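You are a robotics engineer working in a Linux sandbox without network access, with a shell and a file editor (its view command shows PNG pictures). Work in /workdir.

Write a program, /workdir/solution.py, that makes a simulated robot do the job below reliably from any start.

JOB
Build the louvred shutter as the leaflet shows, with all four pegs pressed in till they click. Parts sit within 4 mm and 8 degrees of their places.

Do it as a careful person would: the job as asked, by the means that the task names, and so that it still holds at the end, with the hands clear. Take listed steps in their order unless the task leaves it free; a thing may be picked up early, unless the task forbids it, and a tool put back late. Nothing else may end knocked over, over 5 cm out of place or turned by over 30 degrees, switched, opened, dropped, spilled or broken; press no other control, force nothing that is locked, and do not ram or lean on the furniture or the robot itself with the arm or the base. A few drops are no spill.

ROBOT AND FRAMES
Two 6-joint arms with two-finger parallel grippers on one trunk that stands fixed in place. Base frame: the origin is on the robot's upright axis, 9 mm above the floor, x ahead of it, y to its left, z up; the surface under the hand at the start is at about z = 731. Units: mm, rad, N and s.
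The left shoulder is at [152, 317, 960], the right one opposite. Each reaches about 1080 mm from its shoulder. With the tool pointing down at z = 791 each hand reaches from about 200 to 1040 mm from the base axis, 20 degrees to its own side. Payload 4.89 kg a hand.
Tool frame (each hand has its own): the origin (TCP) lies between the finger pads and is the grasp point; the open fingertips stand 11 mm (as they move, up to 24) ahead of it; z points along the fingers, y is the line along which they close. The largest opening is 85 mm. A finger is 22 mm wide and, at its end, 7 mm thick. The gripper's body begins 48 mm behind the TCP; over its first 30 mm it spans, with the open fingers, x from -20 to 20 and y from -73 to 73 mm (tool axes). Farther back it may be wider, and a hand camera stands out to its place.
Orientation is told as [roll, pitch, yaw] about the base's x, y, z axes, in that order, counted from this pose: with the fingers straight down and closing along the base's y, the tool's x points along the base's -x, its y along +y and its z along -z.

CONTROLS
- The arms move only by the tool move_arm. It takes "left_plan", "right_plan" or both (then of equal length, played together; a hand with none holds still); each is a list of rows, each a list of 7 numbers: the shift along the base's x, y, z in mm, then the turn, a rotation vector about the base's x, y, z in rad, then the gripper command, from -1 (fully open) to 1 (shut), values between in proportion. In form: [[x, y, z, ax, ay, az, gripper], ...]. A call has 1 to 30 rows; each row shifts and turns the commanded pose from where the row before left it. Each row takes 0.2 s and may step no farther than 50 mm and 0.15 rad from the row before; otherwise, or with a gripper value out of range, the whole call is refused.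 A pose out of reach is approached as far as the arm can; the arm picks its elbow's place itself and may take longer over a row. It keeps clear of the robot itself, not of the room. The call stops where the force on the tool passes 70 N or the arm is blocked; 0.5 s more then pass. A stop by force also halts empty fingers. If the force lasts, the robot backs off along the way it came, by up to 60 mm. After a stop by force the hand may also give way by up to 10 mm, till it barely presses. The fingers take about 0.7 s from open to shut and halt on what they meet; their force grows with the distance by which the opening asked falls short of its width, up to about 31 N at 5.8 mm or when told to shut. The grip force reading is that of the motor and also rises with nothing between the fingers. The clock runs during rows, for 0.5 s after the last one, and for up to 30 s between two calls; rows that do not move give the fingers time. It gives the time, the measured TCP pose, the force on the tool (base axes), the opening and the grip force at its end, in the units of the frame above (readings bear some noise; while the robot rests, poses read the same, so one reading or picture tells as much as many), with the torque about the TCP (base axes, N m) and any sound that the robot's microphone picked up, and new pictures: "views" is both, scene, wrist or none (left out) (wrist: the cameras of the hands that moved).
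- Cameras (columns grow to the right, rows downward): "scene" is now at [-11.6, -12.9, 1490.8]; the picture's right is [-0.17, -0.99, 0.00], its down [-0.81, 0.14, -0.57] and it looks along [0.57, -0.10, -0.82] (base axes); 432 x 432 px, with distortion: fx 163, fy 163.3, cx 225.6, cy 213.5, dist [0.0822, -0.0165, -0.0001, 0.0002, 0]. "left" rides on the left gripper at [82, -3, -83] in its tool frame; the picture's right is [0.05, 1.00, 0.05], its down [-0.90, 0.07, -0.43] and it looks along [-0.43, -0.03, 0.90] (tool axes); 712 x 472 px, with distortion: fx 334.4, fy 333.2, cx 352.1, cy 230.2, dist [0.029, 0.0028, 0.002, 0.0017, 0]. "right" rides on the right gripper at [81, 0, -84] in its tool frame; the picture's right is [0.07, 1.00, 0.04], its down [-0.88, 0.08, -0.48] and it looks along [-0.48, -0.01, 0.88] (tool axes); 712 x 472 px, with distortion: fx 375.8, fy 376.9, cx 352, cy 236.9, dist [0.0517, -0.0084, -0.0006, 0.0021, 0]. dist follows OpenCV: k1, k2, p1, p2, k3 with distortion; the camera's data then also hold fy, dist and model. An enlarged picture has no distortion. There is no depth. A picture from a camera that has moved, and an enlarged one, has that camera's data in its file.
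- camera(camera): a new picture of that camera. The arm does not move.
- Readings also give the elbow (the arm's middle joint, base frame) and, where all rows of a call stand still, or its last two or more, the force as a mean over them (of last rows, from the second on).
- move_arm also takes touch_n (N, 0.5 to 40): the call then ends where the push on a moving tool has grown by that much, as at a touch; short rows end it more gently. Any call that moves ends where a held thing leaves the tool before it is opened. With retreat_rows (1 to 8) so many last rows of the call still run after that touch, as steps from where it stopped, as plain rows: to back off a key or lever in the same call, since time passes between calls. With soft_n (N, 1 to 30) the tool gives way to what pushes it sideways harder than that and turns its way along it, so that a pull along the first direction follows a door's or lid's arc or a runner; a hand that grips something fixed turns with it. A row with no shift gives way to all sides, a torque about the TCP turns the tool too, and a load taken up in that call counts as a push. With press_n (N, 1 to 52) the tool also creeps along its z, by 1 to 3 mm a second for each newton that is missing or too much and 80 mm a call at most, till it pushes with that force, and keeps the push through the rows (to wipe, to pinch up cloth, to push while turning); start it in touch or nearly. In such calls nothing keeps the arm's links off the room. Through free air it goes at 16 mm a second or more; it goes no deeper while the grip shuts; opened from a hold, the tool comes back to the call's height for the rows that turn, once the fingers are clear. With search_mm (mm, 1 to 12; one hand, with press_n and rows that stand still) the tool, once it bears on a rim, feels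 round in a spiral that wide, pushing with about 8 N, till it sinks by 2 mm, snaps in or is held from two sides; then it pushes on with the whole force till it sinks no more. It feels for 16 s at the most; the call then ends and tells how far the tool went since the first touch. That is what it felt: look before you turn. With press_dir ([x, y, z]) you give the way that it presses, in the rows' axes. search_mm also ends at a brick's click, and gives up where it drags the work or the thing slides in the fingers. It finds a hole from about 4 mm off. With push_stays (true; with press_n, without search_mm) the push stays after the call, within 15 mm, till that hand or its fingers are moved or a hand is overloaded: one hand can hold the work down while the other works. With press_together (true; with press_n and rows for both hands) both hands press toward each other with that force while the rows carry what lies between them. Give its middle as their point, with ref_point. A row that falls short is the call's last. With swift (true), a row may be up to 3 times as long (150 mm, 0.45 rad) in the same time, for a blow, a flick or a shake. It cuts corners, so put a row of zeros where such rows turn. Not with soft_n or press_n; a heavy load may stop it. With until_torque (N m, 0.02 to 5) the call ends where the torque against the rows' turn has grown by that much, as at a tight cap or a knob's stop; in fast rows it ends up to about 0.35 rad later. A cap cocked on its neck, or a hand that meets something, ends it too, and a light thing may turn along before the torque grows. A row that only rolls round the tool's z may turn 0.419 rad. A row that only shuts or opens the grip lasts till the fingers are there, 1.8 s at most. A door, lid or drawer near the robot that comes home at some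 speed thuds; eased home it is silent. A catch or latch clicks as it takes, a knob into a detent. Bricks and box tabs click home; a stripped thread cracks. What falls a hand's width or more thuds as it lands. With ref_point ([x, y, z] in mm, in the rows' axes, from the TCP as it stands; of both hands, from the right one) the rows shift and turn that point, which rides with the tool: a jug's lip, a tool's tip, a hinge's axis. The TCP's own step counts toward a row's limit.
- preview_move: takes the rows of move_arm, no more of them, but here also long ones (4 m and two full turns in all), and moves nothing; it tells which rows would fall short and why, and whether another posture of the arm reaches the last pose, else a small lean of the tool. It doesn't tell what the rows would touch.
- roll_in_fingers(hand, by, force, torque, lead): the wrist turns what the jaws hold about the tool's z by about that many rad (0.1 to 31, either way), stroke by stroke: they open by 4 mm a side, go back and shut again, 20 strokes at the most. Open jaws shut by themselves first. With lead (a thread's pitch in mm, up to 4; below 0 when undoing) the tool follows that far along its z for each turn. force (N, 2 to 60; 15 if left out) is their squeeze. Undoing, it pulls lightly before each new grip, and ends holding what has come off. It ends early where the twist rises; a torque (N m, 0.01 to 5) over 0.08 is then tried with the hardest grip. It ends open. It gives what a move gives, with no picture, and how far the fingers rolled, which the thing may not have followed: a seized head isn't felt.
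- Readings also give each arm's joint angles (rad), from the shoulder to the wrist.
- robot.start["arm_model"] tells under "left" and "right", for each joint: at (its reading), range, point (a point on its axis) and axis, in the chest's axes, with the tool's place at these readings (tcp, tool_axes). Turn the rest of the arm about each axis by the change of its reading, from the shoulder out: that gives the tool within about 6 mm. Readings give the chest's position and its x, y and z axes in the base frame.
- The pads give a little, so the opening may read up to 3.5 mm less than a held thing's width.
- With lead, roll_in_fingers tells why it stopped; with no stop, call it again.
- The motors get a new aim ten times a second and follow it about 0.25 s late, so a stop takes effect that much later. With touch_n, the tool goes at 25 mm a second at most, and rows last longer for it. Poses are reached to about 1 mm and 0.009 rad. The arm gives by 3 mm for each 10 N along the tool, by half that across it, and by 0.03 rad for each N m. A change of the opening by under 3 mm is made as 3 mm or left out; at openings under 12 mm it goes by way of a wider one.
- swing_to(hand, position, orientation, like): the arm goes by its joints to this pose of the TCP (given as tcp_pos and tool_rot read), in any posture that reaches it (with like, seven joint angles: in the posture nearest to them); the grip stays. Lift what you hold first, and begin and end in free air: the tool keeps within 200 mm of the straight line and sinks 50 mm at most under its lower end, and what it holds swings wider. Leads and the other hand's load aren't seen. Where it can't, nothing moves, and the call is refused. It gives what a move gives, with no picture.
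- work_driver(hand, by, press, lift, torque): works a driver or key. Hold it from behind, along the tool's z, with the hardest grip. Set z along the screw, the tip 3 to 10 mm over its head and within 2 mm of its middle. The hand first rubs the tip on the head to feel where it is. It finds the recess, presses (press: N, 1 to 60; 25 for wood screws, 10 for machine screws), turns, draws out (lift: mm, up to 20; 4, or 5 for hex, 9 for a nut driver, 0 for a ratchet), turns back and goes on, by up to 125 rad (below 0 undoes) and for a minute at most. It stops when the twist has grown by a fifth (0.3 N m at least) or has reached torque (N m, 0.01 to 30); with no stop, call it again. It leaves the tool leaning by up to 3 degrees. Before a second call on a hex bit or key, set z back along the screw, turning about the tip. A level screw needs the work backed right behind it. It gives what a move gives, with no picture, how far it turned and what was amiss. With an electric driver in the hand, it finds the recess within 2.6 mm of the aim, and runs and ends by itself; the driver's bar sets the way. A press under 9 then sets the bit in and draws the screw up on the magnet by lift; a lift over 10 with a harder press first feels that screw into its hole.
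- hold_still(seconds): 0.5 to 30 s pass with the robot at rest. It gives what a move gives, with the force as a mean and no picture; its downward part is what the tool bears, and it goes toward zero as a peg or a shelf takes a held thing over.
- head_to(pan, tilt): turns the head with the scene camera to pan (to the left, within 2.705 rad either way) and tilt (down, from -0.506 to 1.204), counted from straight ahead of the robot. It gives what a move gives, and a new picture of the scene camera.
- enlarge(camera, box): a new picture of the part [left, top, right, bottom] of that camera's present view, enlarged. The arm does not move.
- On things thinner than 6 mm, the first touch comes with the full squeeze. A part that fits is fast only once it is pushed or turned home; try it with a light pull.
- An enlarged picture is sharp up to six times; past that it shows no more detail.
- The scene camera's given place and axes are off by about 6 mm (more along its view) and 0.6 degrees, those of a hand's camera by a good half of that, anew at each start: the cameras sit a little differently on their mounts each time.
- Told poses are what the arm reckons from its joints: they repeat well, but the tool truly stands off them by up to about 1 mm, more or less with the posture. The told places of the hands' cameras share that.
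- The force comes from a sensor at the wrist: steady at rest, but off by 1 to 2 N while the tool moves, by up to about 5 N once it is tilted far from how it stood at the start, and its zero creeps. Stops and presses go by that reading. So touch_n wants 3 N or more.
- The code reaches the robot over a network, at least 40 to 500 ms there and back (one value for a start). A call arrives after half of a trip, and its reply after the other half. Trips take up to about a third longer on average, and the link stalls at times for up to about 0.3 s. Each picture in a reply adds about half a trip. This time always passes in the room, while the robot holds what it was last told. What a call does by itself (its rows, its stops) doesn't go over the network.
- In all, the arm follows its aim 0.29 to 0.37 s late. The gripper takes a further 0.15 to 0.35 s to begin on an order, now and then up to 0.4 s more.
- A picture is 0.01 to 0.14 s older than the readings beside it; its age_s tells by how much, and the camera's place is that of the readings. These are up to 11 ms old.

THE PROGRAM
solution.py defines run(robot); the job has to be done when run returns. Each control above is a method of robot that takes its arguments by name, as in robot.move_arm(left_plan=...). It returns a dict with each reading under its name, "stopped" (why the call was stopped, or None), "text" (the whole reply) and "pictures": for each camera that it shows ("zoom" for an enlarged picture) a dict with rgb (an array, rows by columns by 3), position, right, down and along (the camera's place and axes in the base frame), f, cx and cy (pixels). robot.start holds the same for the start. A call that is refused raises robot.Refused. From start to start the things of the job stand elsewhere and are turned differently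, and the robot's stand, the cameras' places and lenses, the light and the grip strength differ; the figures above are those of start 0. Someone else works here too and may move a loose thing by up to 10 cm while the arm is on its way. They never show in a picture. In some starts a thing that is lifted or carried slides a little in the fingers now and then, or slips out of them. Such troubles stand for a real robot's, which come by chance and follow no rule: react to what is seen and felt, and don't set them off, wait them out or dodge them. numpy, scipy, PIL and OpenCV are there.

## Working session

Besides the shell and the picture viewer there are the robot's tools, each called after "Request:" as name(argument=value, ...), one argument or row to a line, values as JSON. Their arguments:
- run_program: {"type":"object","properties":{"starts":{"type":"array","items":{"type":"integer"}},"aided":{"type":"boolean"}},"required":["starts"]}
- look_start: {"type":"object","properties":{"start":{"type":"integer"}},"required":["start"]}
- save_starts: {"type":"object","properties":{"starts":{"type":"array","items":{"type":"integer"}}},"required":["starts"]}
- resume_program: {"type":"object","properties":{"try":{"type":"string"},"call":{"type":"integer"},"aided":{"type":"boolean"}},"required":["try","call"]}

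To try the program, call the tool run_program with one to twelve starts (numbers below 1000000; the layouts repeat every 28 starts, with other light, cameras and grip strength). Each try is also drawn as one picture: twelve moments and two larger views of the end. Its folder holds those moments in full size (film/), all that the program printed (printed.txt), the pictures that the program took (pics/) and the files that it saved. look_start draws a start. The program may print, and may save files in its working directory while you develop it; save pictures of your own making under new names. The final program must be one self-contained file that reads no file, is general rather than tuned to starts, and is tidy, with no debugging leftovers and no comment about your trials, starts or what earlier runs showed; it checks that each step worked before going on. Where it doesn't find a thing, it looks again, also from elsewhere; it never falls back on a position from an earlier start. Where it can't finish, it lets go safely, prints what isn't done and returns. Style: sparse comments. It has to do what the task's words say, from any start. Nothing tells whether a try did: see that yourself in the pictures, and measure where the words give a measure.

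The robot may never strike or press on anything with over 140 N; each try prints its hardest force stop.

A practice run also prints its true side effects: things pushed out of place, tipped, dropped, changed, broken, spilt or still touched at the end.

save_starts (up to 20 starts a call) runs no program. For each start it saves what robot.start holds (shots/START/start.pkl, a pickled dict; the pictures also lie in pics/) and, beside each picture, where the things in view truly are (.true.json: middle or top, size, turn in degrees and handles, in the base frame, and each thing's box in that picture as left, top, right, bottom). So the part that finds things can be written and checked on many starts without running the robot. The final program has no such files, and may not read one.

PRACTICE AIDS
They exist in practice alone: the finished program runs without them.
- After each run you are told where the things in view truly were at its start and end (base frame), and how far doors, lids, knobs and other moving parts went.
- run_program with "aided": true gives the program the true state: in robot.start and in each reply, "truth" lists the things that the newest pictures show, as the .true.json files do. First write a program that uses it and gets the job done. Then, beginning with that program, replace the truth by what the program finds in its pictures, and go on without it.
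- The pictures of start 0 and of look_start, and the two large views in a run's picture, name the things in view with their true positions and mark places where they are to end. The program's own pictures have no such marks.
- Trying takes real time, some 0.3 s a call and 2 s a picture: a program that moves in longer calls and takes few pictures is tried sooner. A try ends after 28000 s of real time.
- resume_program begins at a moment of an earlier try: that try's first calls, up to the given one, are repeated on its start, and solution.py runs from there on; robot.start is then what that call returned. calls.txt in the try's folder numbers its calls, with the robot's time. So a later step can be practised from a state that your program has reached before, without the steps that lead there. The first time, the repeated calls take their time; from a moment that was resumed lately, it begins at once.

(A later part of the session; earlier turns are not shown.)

Request:
resume_program(
  try="020_start337",
  call=3,
  aided=true,
)

```text
start 337: the program ran to its end; ended at 19 s after 4 calls; force stops 0; side effects: none; picture: runs/022_start337/film.png
truly, at the start (base frame, mm): white shutter frame middle [887.0, 226.0, 761.0], turned -79.0 degrees; teal slat middle [715.0, 670.0, 768.0], turned 121.0 degrees; teal slat middle [734.0, 639.0, 768.0], turned 121.0 degrees; teal slat middle [752.0, 609.0, 768.0], turned 121.0 degrees; teal slat middle [771.0, 578.0, 768.0], turned 121.0 degrees; teal slat middle [789.0, 547.0, 768.0], turned 121.0 degrees; teal slat middle [808.0, 516.0, 768.0], turned 121.0 degrees; teal slat middle [826.0, 485.0, 768.0], turned 121.0 degrees; teal slat middle [844.0, 454.0, 768.0], turned 121.0 degrees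; white cover strip middle [910.0, -16.0, 762.0], turned -168.0 degrees; white cover strip middle [914.0, -89.0, 762.0], turned -175.0 degrees; wooden peg middle [740.0, -11.0, 746.0], turned -119.0 degrees
truly, at the end (base frame, mm): teal slat middle [715.0, 670.0, 768.0], turned 121.0 degrees; teal slat middle [734.0, 639.0, 768.0], turned 121.0 degrees; teal slat middle [752.0, 609.0, 768.0], turned 121.0 degrees; teal slat middle [771.0, 578.0, 768.0], turned 121.0 degrees; teal slat middle [789.0, 547.0, 768.0], turned 121.0 degrees; white cover strip middle [914.0, -89.0, 762.0], turned -175.0 degrees; wooden peg middle [901.0, -178.0, 769.0], turned -23.0 degrees; folded red t-shirt middle [659.0, 940.0, 769.0], turned -76.0 degrees; folded red t-shirt middle [671.0, 935.0, 748.0], turned -79.0 degrees; slat board middle [780.0, 562.0, 750.0], turned -59.0 degrees
[414.8, -508.5, 1016.9] [-46.0, -336.0, 1362.9] [-0.618, -0.325, 0.0, 2.161, 1.826, 1.573, -0.429] [0.281, 0.757]
```

```bash
cd /workdir && ls runs | tail -20 && wc -l src/*.py && ls runs/022_start337/pics/
```

```text
018_start327
018_start328
018_start329
018_start330
018_start333
018_start334
019_start334
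020_start336
020_start337
020_start338
020_start340
020_start341
020_start342
020_start344
020_start345
020_start349
020_start350
020_start351
020_start352
022_start337
  157 src/10_geometry.py
  124 src/20_kinematics.py
   64 src/30_views.py
  172 src/40_shapes.py
  291 src/50_seeing.py
   66 src/55_grasps.py
  123 src/60_robot.py
  127 src/70_bench.py
  274 src/75_scout.py
  481 src/80_job.py
 1879 total
005_scene.json
005_scene.png
006_scene.json
006_scene.png
007_scene.json
007_scene.png
008_scene.json
008_scene.png
```

```bash
cd /workdir && ./build.sh && cat src/10_geometry.py src/20_kinematics.py
```

```text
"""Builds the louvred shutter: eight slats, two cover strips, four pegs."""
import contextlib
import itertools

import cv2
import numpy as np
from scipy import ndimage
from scipy.optimize import linear_sum_assignment
from scipy.spatial.transform import Rotation

X, Y, Z = np.eye(3)
FIXED = 1e-4


class Setback(Exception):
    """A step did not work and may be tried again."""


class OutOfSight(Setback):
    """No hand's camera can be brought to bear on a place."""


class GiveUp(Exception):
    """The job cannot be finished."""


# ---------------------------------------------------------------- geometry

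def unit(v):
    v = np.asarray(v, float)
    return v / np.maximum(np.linalg.norm(v, axis=-1, keepdims=True), 1e-9)


def shift(v):
    v = np.asarray(v, float)
    T = np.tile(np.eye(4), v.shape[:-1] + (1, 1))
    T[..., :3, 3] = v
    return T


def turn(axis, angle=1.0):
    v = np.asarray(angle, float)[..., None] * np.asarray(axis, float)
    T = np.tile(np.eye(4), v.shape[:-1] + (1, 1))
    T[..., :3, :3] = Rotation.from_rotvec(v.reshape(-1, 3)).as_matrix().reshape(v.shape + (3,))
    return T


def flat_pose(position, yaw):
    return shift(position) @ turn(Z, yaw)


def axes_pose(position, x, z):
    """A pose with the given z axis and its x axis as near to x as can be."""
    z = unit(z)
    y = unit(np.cross(z, x))
    T = shift(position)
    T[:3, :3] = np.stack([np.cross(y, z), y, z], 1)
    return T


def inv(T):
    return np.linalg.inv(T)


def place(T, points):
    points = np.asarray(points, float)
    if points.ndim == 1:
        return T[..., :3, :3] @ points + T[..., :3, 3]
    return points @ np.swapaxes(T[..., :3, :3], -1, -2) + T[..., None, :3, 3]


def at(T):
    return T[..., :3, 3]


def heading(v):
    return np.arctan2(v[..., 1], v[..., 0])


def length(v):
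    return np.linalg.norm(v, axis=-1)


def step_between(A, B):
    """Shift and rotation vector, in base axes, that lead from pose A to pose B."""
    return at(B) - at(A), Rotation.from_matrix(B[..., :3, :3] @ np.swapaxes(A[..., :3, :3], -1, -2)).as_rotvec()


def stepped(T, move, rotation):
    """T shifted, and turned about its own origin, in base axes."""
    return shift(at(T) + move) @ turn(rotation) @ shift(-at(T)) @ T


def nudged(T, d):
    return T @ shift(d[:3]) @ turn(d[3:6])


def headings(z, step, span=360, about=0.0):
    return flat_pose(z * Z, about + np.radians(np.arange(-span / 2, span / 2, step)))


def grid(*ranges):
    return np.array(list(itertools.product(*ranges)), float)


class Box:
    def __init__(self, pose, half):
        self.pose, self.half = pose, np.asarray(half, float)

    @classmethod
    def between(cls, a, b):
        a, b = np.array(a, float), np.array(b, float)
        return cls(shift((a + b) / 2), abs(b - a) / 2)

    def moved(self, T):
        return Box(T @ self.pose, self.half)

    def local(self, points):
        return (points - at(self.pose)) @ self.pose[:3, :3]

    def corners(self):
        return place(self.pose, grid((-1, 1), (-1, 1), (-1, 1)) * self.half)

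    def distance(self, points):
        d = abs(self.local(points)) - self.half
        return length(np.maximum(d, 0)) + np.minimum(d.max(-1), 0)

    def hides(self, points, eye, grow):
        a = self.local(points)
        d = self.local(eye) - a
        d[abs(d) < 1e-9] = 1e-9
        t0, t1 = (-self.half - grow - a) / d, (self.half + grow - a) / d
        return np.maximum(np.minimum(t0, t1).max(-1), 0) < np.minimum(np.maximum(t0, t1).min(-1), 1)


def hidden(points, eye, boxes, grow=-0.2):
    rays, out = unit(points - eye), np.zeros(points.shape[:-1], bool)
    for box in boxes:
        to = at(box.pose) - eye
        beyond = to @ to - (length(box.half) + 3) ** 2
        near = rays @ to > (np.sqrt(beyond) if beyond > 0 else -np.inf)
        if near.any():
            out[near] |= box.hides(points[near], eye, grow)
    return out


def clearance(points, radii, boxes):
    """Least gap between spheres (the last axis but one lists them) and boxes."""
    gap = np.full(points.shape[:-2], 60.0)
    low, high = (points - radii[:, None]).min(-2), (points + radii[:, None]).max(-2)
    for box in boxes:
        corners = box.corners()
        near = np.maximum(low - corners.max(0), corners.min(0) - high).max(-1) < gap.clip(0)
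        gap[near] = np.minimum(gap[near], (box.distance(points[near]) - radii).min(-1))
    return gap


# -------------------------------------------------------------- kinematics

DOWN = np.diag([-1.0, 1.0, -1.0, 1.0])
UPPER_ARM, FOREARM, SIDE_STEP, WRIST, TOOL = 425.4, 391.9, 134.1, 100.0, 242.3
STRETCH = UPPER_ARM + FOREARM - 8
ROLL_LIMIT = 3.0
STEEPEST = 1.38  # keeps the elbows ahead of the trunk
WIDEST = 85.2
CAMERA_BODY = Box.between((40, -36, -135), (104, 36, -72))


def fingertip(opening):
    """How far the fingertips stand ahead of the TCP."""
    return np.interp(opening, (0, 21, 43, 64, 85), (24.2, 24.3, 22.3, 18.0, 11.0))


def hand_spheres(opening):
    w, t = opening / 2, fingertip(opening)
    rows = [(x, w + y, t - z, 1) for x in (-10, -5, 0, 5, 10) for y in (1, 6.5) for z in (1, 6, 12, 22, 36)
            if z == 1 or abs(x) != 5]
    rows += [(x, w + y, t - z, 4) for x in (-4, 4) for y, z in ((9.5, 21), (10.5, 30), (14, 39))]
    rows += [(x, w + 25.5, t - 51, 7) for x in (-9, 0, 9)]
    knuckle = np.interp(opening, (0, 85), (55, 63)), np.interp(opening, (0, 85), (-63, -87))
    rows += [(x, *knuckle, 9) for x in (-11, 11)]
    rows += [(x, (knuckle[0] + w + 25.5) / 2, (knuckle[1] + t - 51) / 2, 8) for x in (-11, 11)]
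    rows += [(x, y, z, 8) for x in (-13, 13) for y, z in ((w + 8, t - 46), (14, -54))]
    rows += [(x, -y, z, r) for x, y, z, r in rows]
    rows += [(0, 0, -100, 40), (0, 0, -135, 43), (0, 0, -175, 45)]
    rows += [(84, -14, -92, 22), (84, 14, -92, 22), (58, 0, -118, 22)]
    rows = np.array(rows, float)
    return rows[:, :3], rows[:, 3]


def hand_boxes(opening):
    """The gripper's outline, for telling what it hides."""
    w, t = opening / 2, fingertip(opening)
    boxes = [Box.between((-20, -66, -95), (20, 66, -62)), Box.between((-38, -42, -300), (38, 42, -78))]
    for s in (-1, 1):
        boxes += [Box.between((-11, s * w, t - 38), (11, s * (w + 7.5), t)),
                  Box.between((-8, s * (w + 6), t - 40), (8, s * (w + 16), t - 14)),
                  Box.between((-19, s * (w + 1), -60), (19, s * (w + 33), t - 37)),
                  Box.between((-19, s * 14, -70), (19, s * min(w + 52, 74), t - 54))]
    return boxes


class Linkage:
    """One arm's geometry.

    A posture is (pan, wrist distance, TCP height, pitch, lean, roll).
    """

    def __init__(self, side, shoulder):
        self.side, self.shoulder = side, np.asarray(shoulder, float)

    def posture(self, T):
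        wrist = at(T) - TOOL * T[..., :3, 2] - self.shoulder
        out = np.sqrt(np.maximum(length(wrist[..., :2]) ** 2 - SIDE_STEP ** 2, 1))
        pan = heading(wrist) + self.side * np.arctan2(SIDE_STEP, out)
        M = turn(Z, -pan) @ T @ DOWN
        pitch = np.arctan2(M[..., 0, 2], M[..., 2, 2])
        lean = np.arcsin(np.clip(-M[..., 1, 2], -1, 1))
        roll = np.arctan2(M[..., 1, 0], M[..., 1, 1])
        return np.stack([pan, out - WRIST * np.cos(pitch), T[..., 2, 3], pitch, lean, roll], -1)

    def wrist_height(self, u):
        pitch, lean = u[..., 3], u[..., 4]
        return u[..., 2] + TOOL * np.cos(pitch) * np.cos(lean) + WRIST * np.sin(pitch) - self.shoulder[2]

    def raised(self, u):
        """The upper arm's angle above the horizontal."""
        out, up = u[..., 1], self.wrist_height(u)
        d = np.clip(np.hypot(out, up), 50, UPPER_ARM + FOREARM - 0.1)
        return np.arctan2(up, out) + np.arccos((d * d + UPPER_ARM ** 2 - FOREARM ** 2) / (2 * d * UPPER_ARM))

    def in_plane(self, u, out, inward, up):
        c, s = np.cos(u[..., 0]), np.sin(u[..., 0])
        return self.shoulder + np.stack([out * c + self.side * inward * s, out * s - self.side * inward * c, up], -1)

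    def pose(self, u):
        T = turn(Z, u[..., 0]) @ turn(Y, u[..., 3]) @ turn(X, u[..., 4]) @ turn(Z, u[..., 5]) @ DOWN
        wrist = self.in_plane(u, u[..., 1] + WRIST * np.cos(u[..., 3]), SIDE_STEP,
                              self.wrist_height(u) - WRIST * np.sin(u[..., 3]))
        T[..., :3, 3] = wrist + TOOL * T[..., :3, 2]
        return T

    def spare_reach(self, T, steepest=STEEPEST, slack=0.0):
        """Reach left over in mm; below zero where the arm cannot take the pose."""
        u = self.posture(T)
        spare = STRETCH - np.hypot(u[..., 1], self.wrist_height(u))
        easy = (abs(u[..., 3:]) - slack < (1.45, 1.2, ROLL_LIMIT)).all(-1) & (self.raised(u) < steepest)
        return np.where(easy, spare, -100.0)

    def route(self, postures):
        u = np.concatenate([np.linspace(a, b, int((abs(b - a) / (0.03, 20, 20, 0.06, 0.06, 0.1)).max()) + 2)
                            for a, b in zip(postures, postures[1:])])
        farthest = np.sqrt(np.maximum((STRETCH + 4) ** 2 - self.wrist_height(u) ** 2, 1))
        u[1:-1, 1] = np.minimum(u[:, 1], farthest)[1:-1]
        return self.pose(u)

    def spheres(self, T):
        u = self.posture(T)
        out, up = u[..., 1], self.wrist_height(u)
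        elbow_out, elbow_up = UPPER_ARM * np.cos(self.raised(u)), UPPER_ARM * np.sin(self.raised(u))
        balls = [(at(T) - back * T[..., :3, 2], 54) for back in (215, 262)]
        balls += [(self.in_plane(u, out + k * np.cos(u[..., 3]), SIDE_STEP, up - k * np.sin(u[..., 3])), 54) for k in (-20, 40)]
        balls += [(self.in_plane(u, out, inward, up), 54) for inward in (70, -10)]
        for k in np.linspace(0, 0.85, 6):
            balls += [(self.in_plane(u, elbow_out + k * (out - elbow_out), 7, elbow_up + k * (up - elbow_up)), 70 - 25 * k),
                      (self.in_plane(u, (1 - k) * elbow_out, 138, (1 - k) * elbow_up), 75)]
        return np.stack([b[0] for b in balls], -2), np.array([b[1] for b in balls], float)


def paced(poses, pace):
    """Poses for evenly timed rows along a path, slower at both ends."""
    move, rotation = step_between(poses[:-1], poses[1:])
    run = np.r_[0, np.cumsum(np.maximum(length(move) / pace, length(rotation) * 330 / pace) + 1e-6)]
    count = int(run[-1]) + 3
    speed = np.minimum(np.minimum(np.arange(count), np.arange(count)[::-1]) + 1, 3)
    marks = np.interp(np.cumsum(speed) / speed.sum() * run[-1], run, np.arange(len(run)))
    k = np.minimum(marks.astype(int), len(move) - 1)
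    share = (marks - k)[:, None]
    return stepped(poses[k], share * move[k], share * rotation[k])
```

```bash
cd /workdir && cat src/30_views.py src/40_shapes.py
```

```text
# ---------------------------------------------------------------- pictures

class View:
    """A picture with its camera's data."""

    def __init__(self, picture):
        self.image = np.asarray(picture["rgb"], np.float32)
        u, _, v = np.linalg.svd(np.stack([picture[k] for k in ("right", "down", "along")], 1))
        self.told = shift(picture["position"])
        self.told[:3, :3] = u @ v
        self.pose = self.told
        self.focal = np.array([picture["f"], picture.get("fy", picture["f"])], float)
        self.centre = np.array([picture["cx"], picture["cy"]], float)
        self.dist = np.array(picture.get("dist", np.zeros(5)), float)
        self.size = np.array(self.image.shape[1::-1])
        self.blinds = []

    def bend(self, xy):
        k1, k2, p1, p2 = self.dist[:4]
        x, y = xy[..., 0], xy[..., 1]
        r = np.minimum(x * x + y * y, 3.0)
        gain = 1 + k1 * r + k2 * r * r
        return np.stack([x * gain + 2 * p1 * x * y + p2 * (r + 2 * x * x),
                         y * gain + p1 * (r + 2 * y * y) + 2 * p2 * x * y], -1)

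    def depth(self, points):
        return (points - at(self.pose)) @ self.pose[:3, 2]

    def project(self, points, pose=None):
        pose = self.pose if pose is None else pose
        q = (points - at(pose)) @ pose[:3, :3]
        xy = q[..., :2] / np.maximum(q[..., 2:], 1)
        return (self.bend(np.clip(xy, -5, 5)) if self.dist.any() else xy) * self.focal + self.centre

    def ray(self, pixels):
        bent = (np.asarray(pixels, float) - self.centre) / self.focal
        xy = bent
        for _ in range(6):
            xy = xy + bent - self.bend(xy)
        return unit(np.concatenate([xy, np.ones_like(xy[..., :1])], -1) @ self.pose[:3, :3].T)

    def on_level(self, pixels, z):
        d = self.ray(pixels)
        return at(self.pose) + d * ((z - self.pose[2, 3]) / np.minimum(d[..., 2], -1e-3))[..., None]

    def pixel_mm(self, point):
        return max(self.depth(point), 20) / self.focal[0]

    def inside(self, pixels, margin=2):
        return ((pixels >= margin) & (pixels <= self.size - 1 - margin)).all(-1)

    def sees(self, points, others=()):
        seen = self.inside(self.project(points)) & (self.depth(points) > 20)
        seen[seen] = ~hidden(points[seen], at(self.pose), self.blinds, 1.5) & ~hidden(points[seen], at(self.pose), others)
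        return seen

    def sample(self, pixels, image=None):
        image = self.image if image is None else image
        flat = np.asarray(pixels, np.float32).reshape(-1, 2)
        padded = np.concatenate([flat, np.zeros((1024 - len(flat) % 1024, 2), np.float32)]).reshape(-1, 1024, 2)
        values = cv2.remap(image, padded, None, cv2.INTER_LINEAR, borderMode=cv2.BORDER_REPLICATE)
        return values.reshape((-1,) + image.shape[2:])[:len(flat)].reshape(np.shape(pixels)[:-1] + image.shape[2:])


# ------------------------------------------------------------------ shapes

def ramp(v, low, high):
    return np.clip((v - low) / (high - low), 0, 1)


def white(rgb):
    top = rgb.max(-1) + 1
    return ramp(rgb.min(-1) / top, 0.52, 0.74) * 1.25 * np.log(np.maximum(top / 50, 1))


def teal(rgb):
    cool = rgb[..., 1:].min(-1)
    return ramp((cool - rgb[..., 0]) / (rgb.max(-1) + 12), 0.13, 0.3)


def reddish(rgb):
    r, g, b = np.moveaxis(rgb, -1, 0) + 10
    return 4 * np.log(np.maximum(r / g / 1.25, 1)) * ramp((g - b + 6) / (abs(r - b) + 6), -0.02, 0.06)


def rim(corners, spacing, up=Z):
    """Edge samples (point, tangent, outward) round a face whose corners run anticlockwise."""
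    rows = []
    for a, b in zip(np.array(corners, float), np.roll(corners, -1, 0)):
        count = max(round(length(b - a) / spacing), 4 if length(b - a) > 1.9 else 1)
        rows += [(a + (b - a) * (k + 0.5) / count, unit(b - a), np.cross(unit(b - a), up)) for k in range(count)]
    return np.array(rows)


def hole_rim(centre, side=1):
    return rim(centre + 4.3 * turn(Z, -side * np.arange(16) * np.pi / 8)[:, :3, 0], 2, side * Z)


def face_rim(box, up, spacing):
    a = np.roll(abs(up), 1)
    b = np.cross(up, a)
    corners = np.array([up + a + b, up - a + b, up - a - b, up + a - b]) * box.half
    return rim(place(box.pose, corners), spacing, box.pose[:3, :3] @ up)


class Solid:
    """Boxes that are known in pictures by the rims of some of their faces."""

    ends = ()

    def __init__(self, boxes, colour, rims):
        self.boxes, self.colour, self.edges = boxes, colour, np.concatenate(rims)
        self.hull = self.edges[::4, 0]

    def outline(self, eye):
        p, along, out = np.swapaxes(self.edges, 0, 1)
        return self.edges[((unit(eye - p) * np.cross(out, along)).sum(-1) > 0.25) & ~hidden(p, eye, self.boxes)]


class Slab(Solid):
    """A box with rounded edges that is known by its silhouette."""

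    def __init__(self, box, colour, rounding, spacing):
        core, self.rounding = Box(box.pose, box.half - rounding), rounding
        super().__init__([box], colour, [face_rim(core, s * up, spacing) for up in (X, Y, Z) for s in (-1, 1)])

    def outline(self, eye):
        p, along, out = np.swapaxes(self.edges, 0, 1)
        away = unit(np.cross(along, eye - p))
        last_seen = (((eye - p) * np.cross(out, along)).sum(-1) > 0) & (((eye - p) * out).sum(-1) <= 0)
        return np.stack([p + self.rounding * away, along, away], 1)[last_seen]


class Turned:
    """A round shape about z, made of convex pieces given as (height, radius) lists."""

    ends = ()

    def __init__(self, pieces, spacing):
        spokes = turn(Z, np.arange(40) * np.pi / 20)[:, :3, 0]
        self.clouds = [np.concatenate([z * Z + r * spokes for z, r in piece]) for piece in pieces]
        self.boxes = [Box.between(c.min(0), c.max(0)) for c in self.clouds]
        self.hull = np.concatenate(self.clouds)[::10]
        self.colour, self.spacing = reddish, spacing

    def outline(self, eye):
        axes = axes_pose(eye, (0.3, 0.5, 0.8), -eye)[:3, :3]

        def flat(points):
            q = (points - eye) @ axes
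            return (q[:, :2] / q[:, 2:] * length(eye)).astype(np.float32)

        rings = [c[cv2.convexHull(flat(c), returnPoints=False)[:, 0]] for c in self.clouds]
        rows = []
        for ring in rings:
            closed = np.concatenate([ring, ring[:1]])
            run = np.r_[0, np.cumsum(length(np.diff(flat(closed), axis=0)))]
            marks = np.arange(0, run[-1], self.spacing)
            k = np.searchsorted(run, marks, "right") - 1
            along = closed[k + 1] - closed[k]
            p = closed[k] + along * ((marks - run[k]) / (run[k + 1] - run[k]))[:, None]
            out = unit(np.cross(unit(along), eye - p))
            out *= np.sign((out * (p - ring.mean(0))).sum(-1, keepdims=True))
            clear = np.ones(len(p), bool)
            for other in map(flat, rings):
                side, to = np.roll(other, -1, 0) - other, flat(p + 0.5 * out)[:, None] - other
                left = side[:, 0] * to[..., 1] > side[:, 1] * to[..., 0]
                clear &= left.any(1) & ~left.all(1)
            rows.append(np.stack([p, np.cross(out, unit(eye - p)), out], 1)[clear])
        return np.concatenate(rows)


def both_sides(low, high, mirror):
    return [Box.between(low, high), Box.between(np.multiply(low, mirror), np.multiply(high, mirror))]


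def frame_shape():
    boxes = (both_sides((136, -120, 0), (160, 120, 46), (-1, 1, 1))
             + both_sides((-136, 76, 0), (136, 116.5, RAIL_TOP), (1, -1, 1))
             + both_sides((-136, 116.5, 0), (136, 120, 46), (1, -1, 1)))
    teeth = [(seat[0, 3] + x, y, RAIL_TOP) for seat in SLAT_SEATS for x, y in ((6.7, 76), (6.7, 89), (19.3, 89), (19.3, 76))]
    side = np.array([(-136, 76, RAIL_TOP), *teeth, (136, 76, RAIL_TOP)])
    window = rim([*side, *side[::-1] * (1, -1, 1)], 6)
    window[abs(window[:, 0, 0]) > 135.9, 0, 2] = 46
    outer = face_rim(Box.between((-160, -120, 0), (160, 120, 46)), Z, 6)
    return Solid(boxes, white, [window, outer, *map(hole_rim, HOLES)])


def strip_shapes():
    """A strip, and one that lies on the frame, where it is white on white but for its holes."""
    box = Box(np.eye(4), (135, 20, 6))
    holes = [hole_rim(np.array((x, 0, 6 * s)), s) for x in (-100, 100) for s in (-1, 1)]
    return Solid([box], white, [face_rim(box, Z, 5), face_rim(box, -Z, 5), *holes]), Solid([box], white, holes[1::2])


def board_shape(boxes, holes=()):
    return Solid(boxes, None, [*(face_rim(box, Z, 6) for box in boxes), *map(hole_rim, holes)])


SLOT_LEAN = np.radians(35)
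RAIL_TOP = 42
HOLES = grid((-100, 100), (-96, 96), (RAIL_TOP,))
SLAT_SEATS = [shift((30 * k - 105, 0, 23.3)) @ turn(Y, SLOT_LEAN) for k in range(8)]
STRIP_SEATS = [shift((0, y, 48)) for y in (-96, 96)]

FRAME = frame_shape()
STRIP, LAID_STRIP = strip_shapes()
SLAT = Slab(Box(np.eye(4), (3, 88, 20)), teal, 1.6, 4)
STRIP.ends, SLAT.ends = (X, -X), (Y, -Y)
PEG_STEM, PEG_HEAD = ((-19, 2), (-15, 3.85), (5, 3.85)), ((5, 8), (16.5, 8), (19, 6))
PEG, KNOB = Turned([PEG_STEM, PEG_HEAD], 1.5), Turned([PEG_HEAD], 1.5)
LEAFLET = Slab(Box(shift(4 * Z) @ turn(Y, 0.48) @ shift(148.5 * Z), (0.9, 210, 148.5)), white, 0, 12)
RACK = board_shape([Box.between((-139, -105, 0), (139, 105, 10)), *both_sides((-139, 62, 10), (139, 74, 24), (1, -1, 1))])
TRAY = board_shape([Box.between((-100, -145, 0), (100, 145, 10)), Box.between((40, -110, 10), (70, 110, 36)),
                    *both_sides((-85, 53, 10), (15, 63, 18), (1, -1, 1))], grid((55,), (-90, -30, 30, 90), (36,)))


class Part:
    def __init__(self, shape, pose):
        self.shape, self.pose = shape, pose

    def boxes(self):
        return [box.moved(self.pose) for box in self.shape.boxes]


def head(peg):
    return place(peg, 11 * Z)


def dressed(built):
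    """The frame's shape with the parts that are in it."""
    strips = [np.concatenate([place(part.pose, LAID_STRIP.edges[:, :1]), LAID_STRIP.edges[:, 1:] @ part.pose[:3, :3].T], 1)
              for part in built if part.shape is STRIP]
    return Solid(FRAME.boxes + [box for part in built for box in part.boxes()], white, [FRAME.edges, *strips])
```

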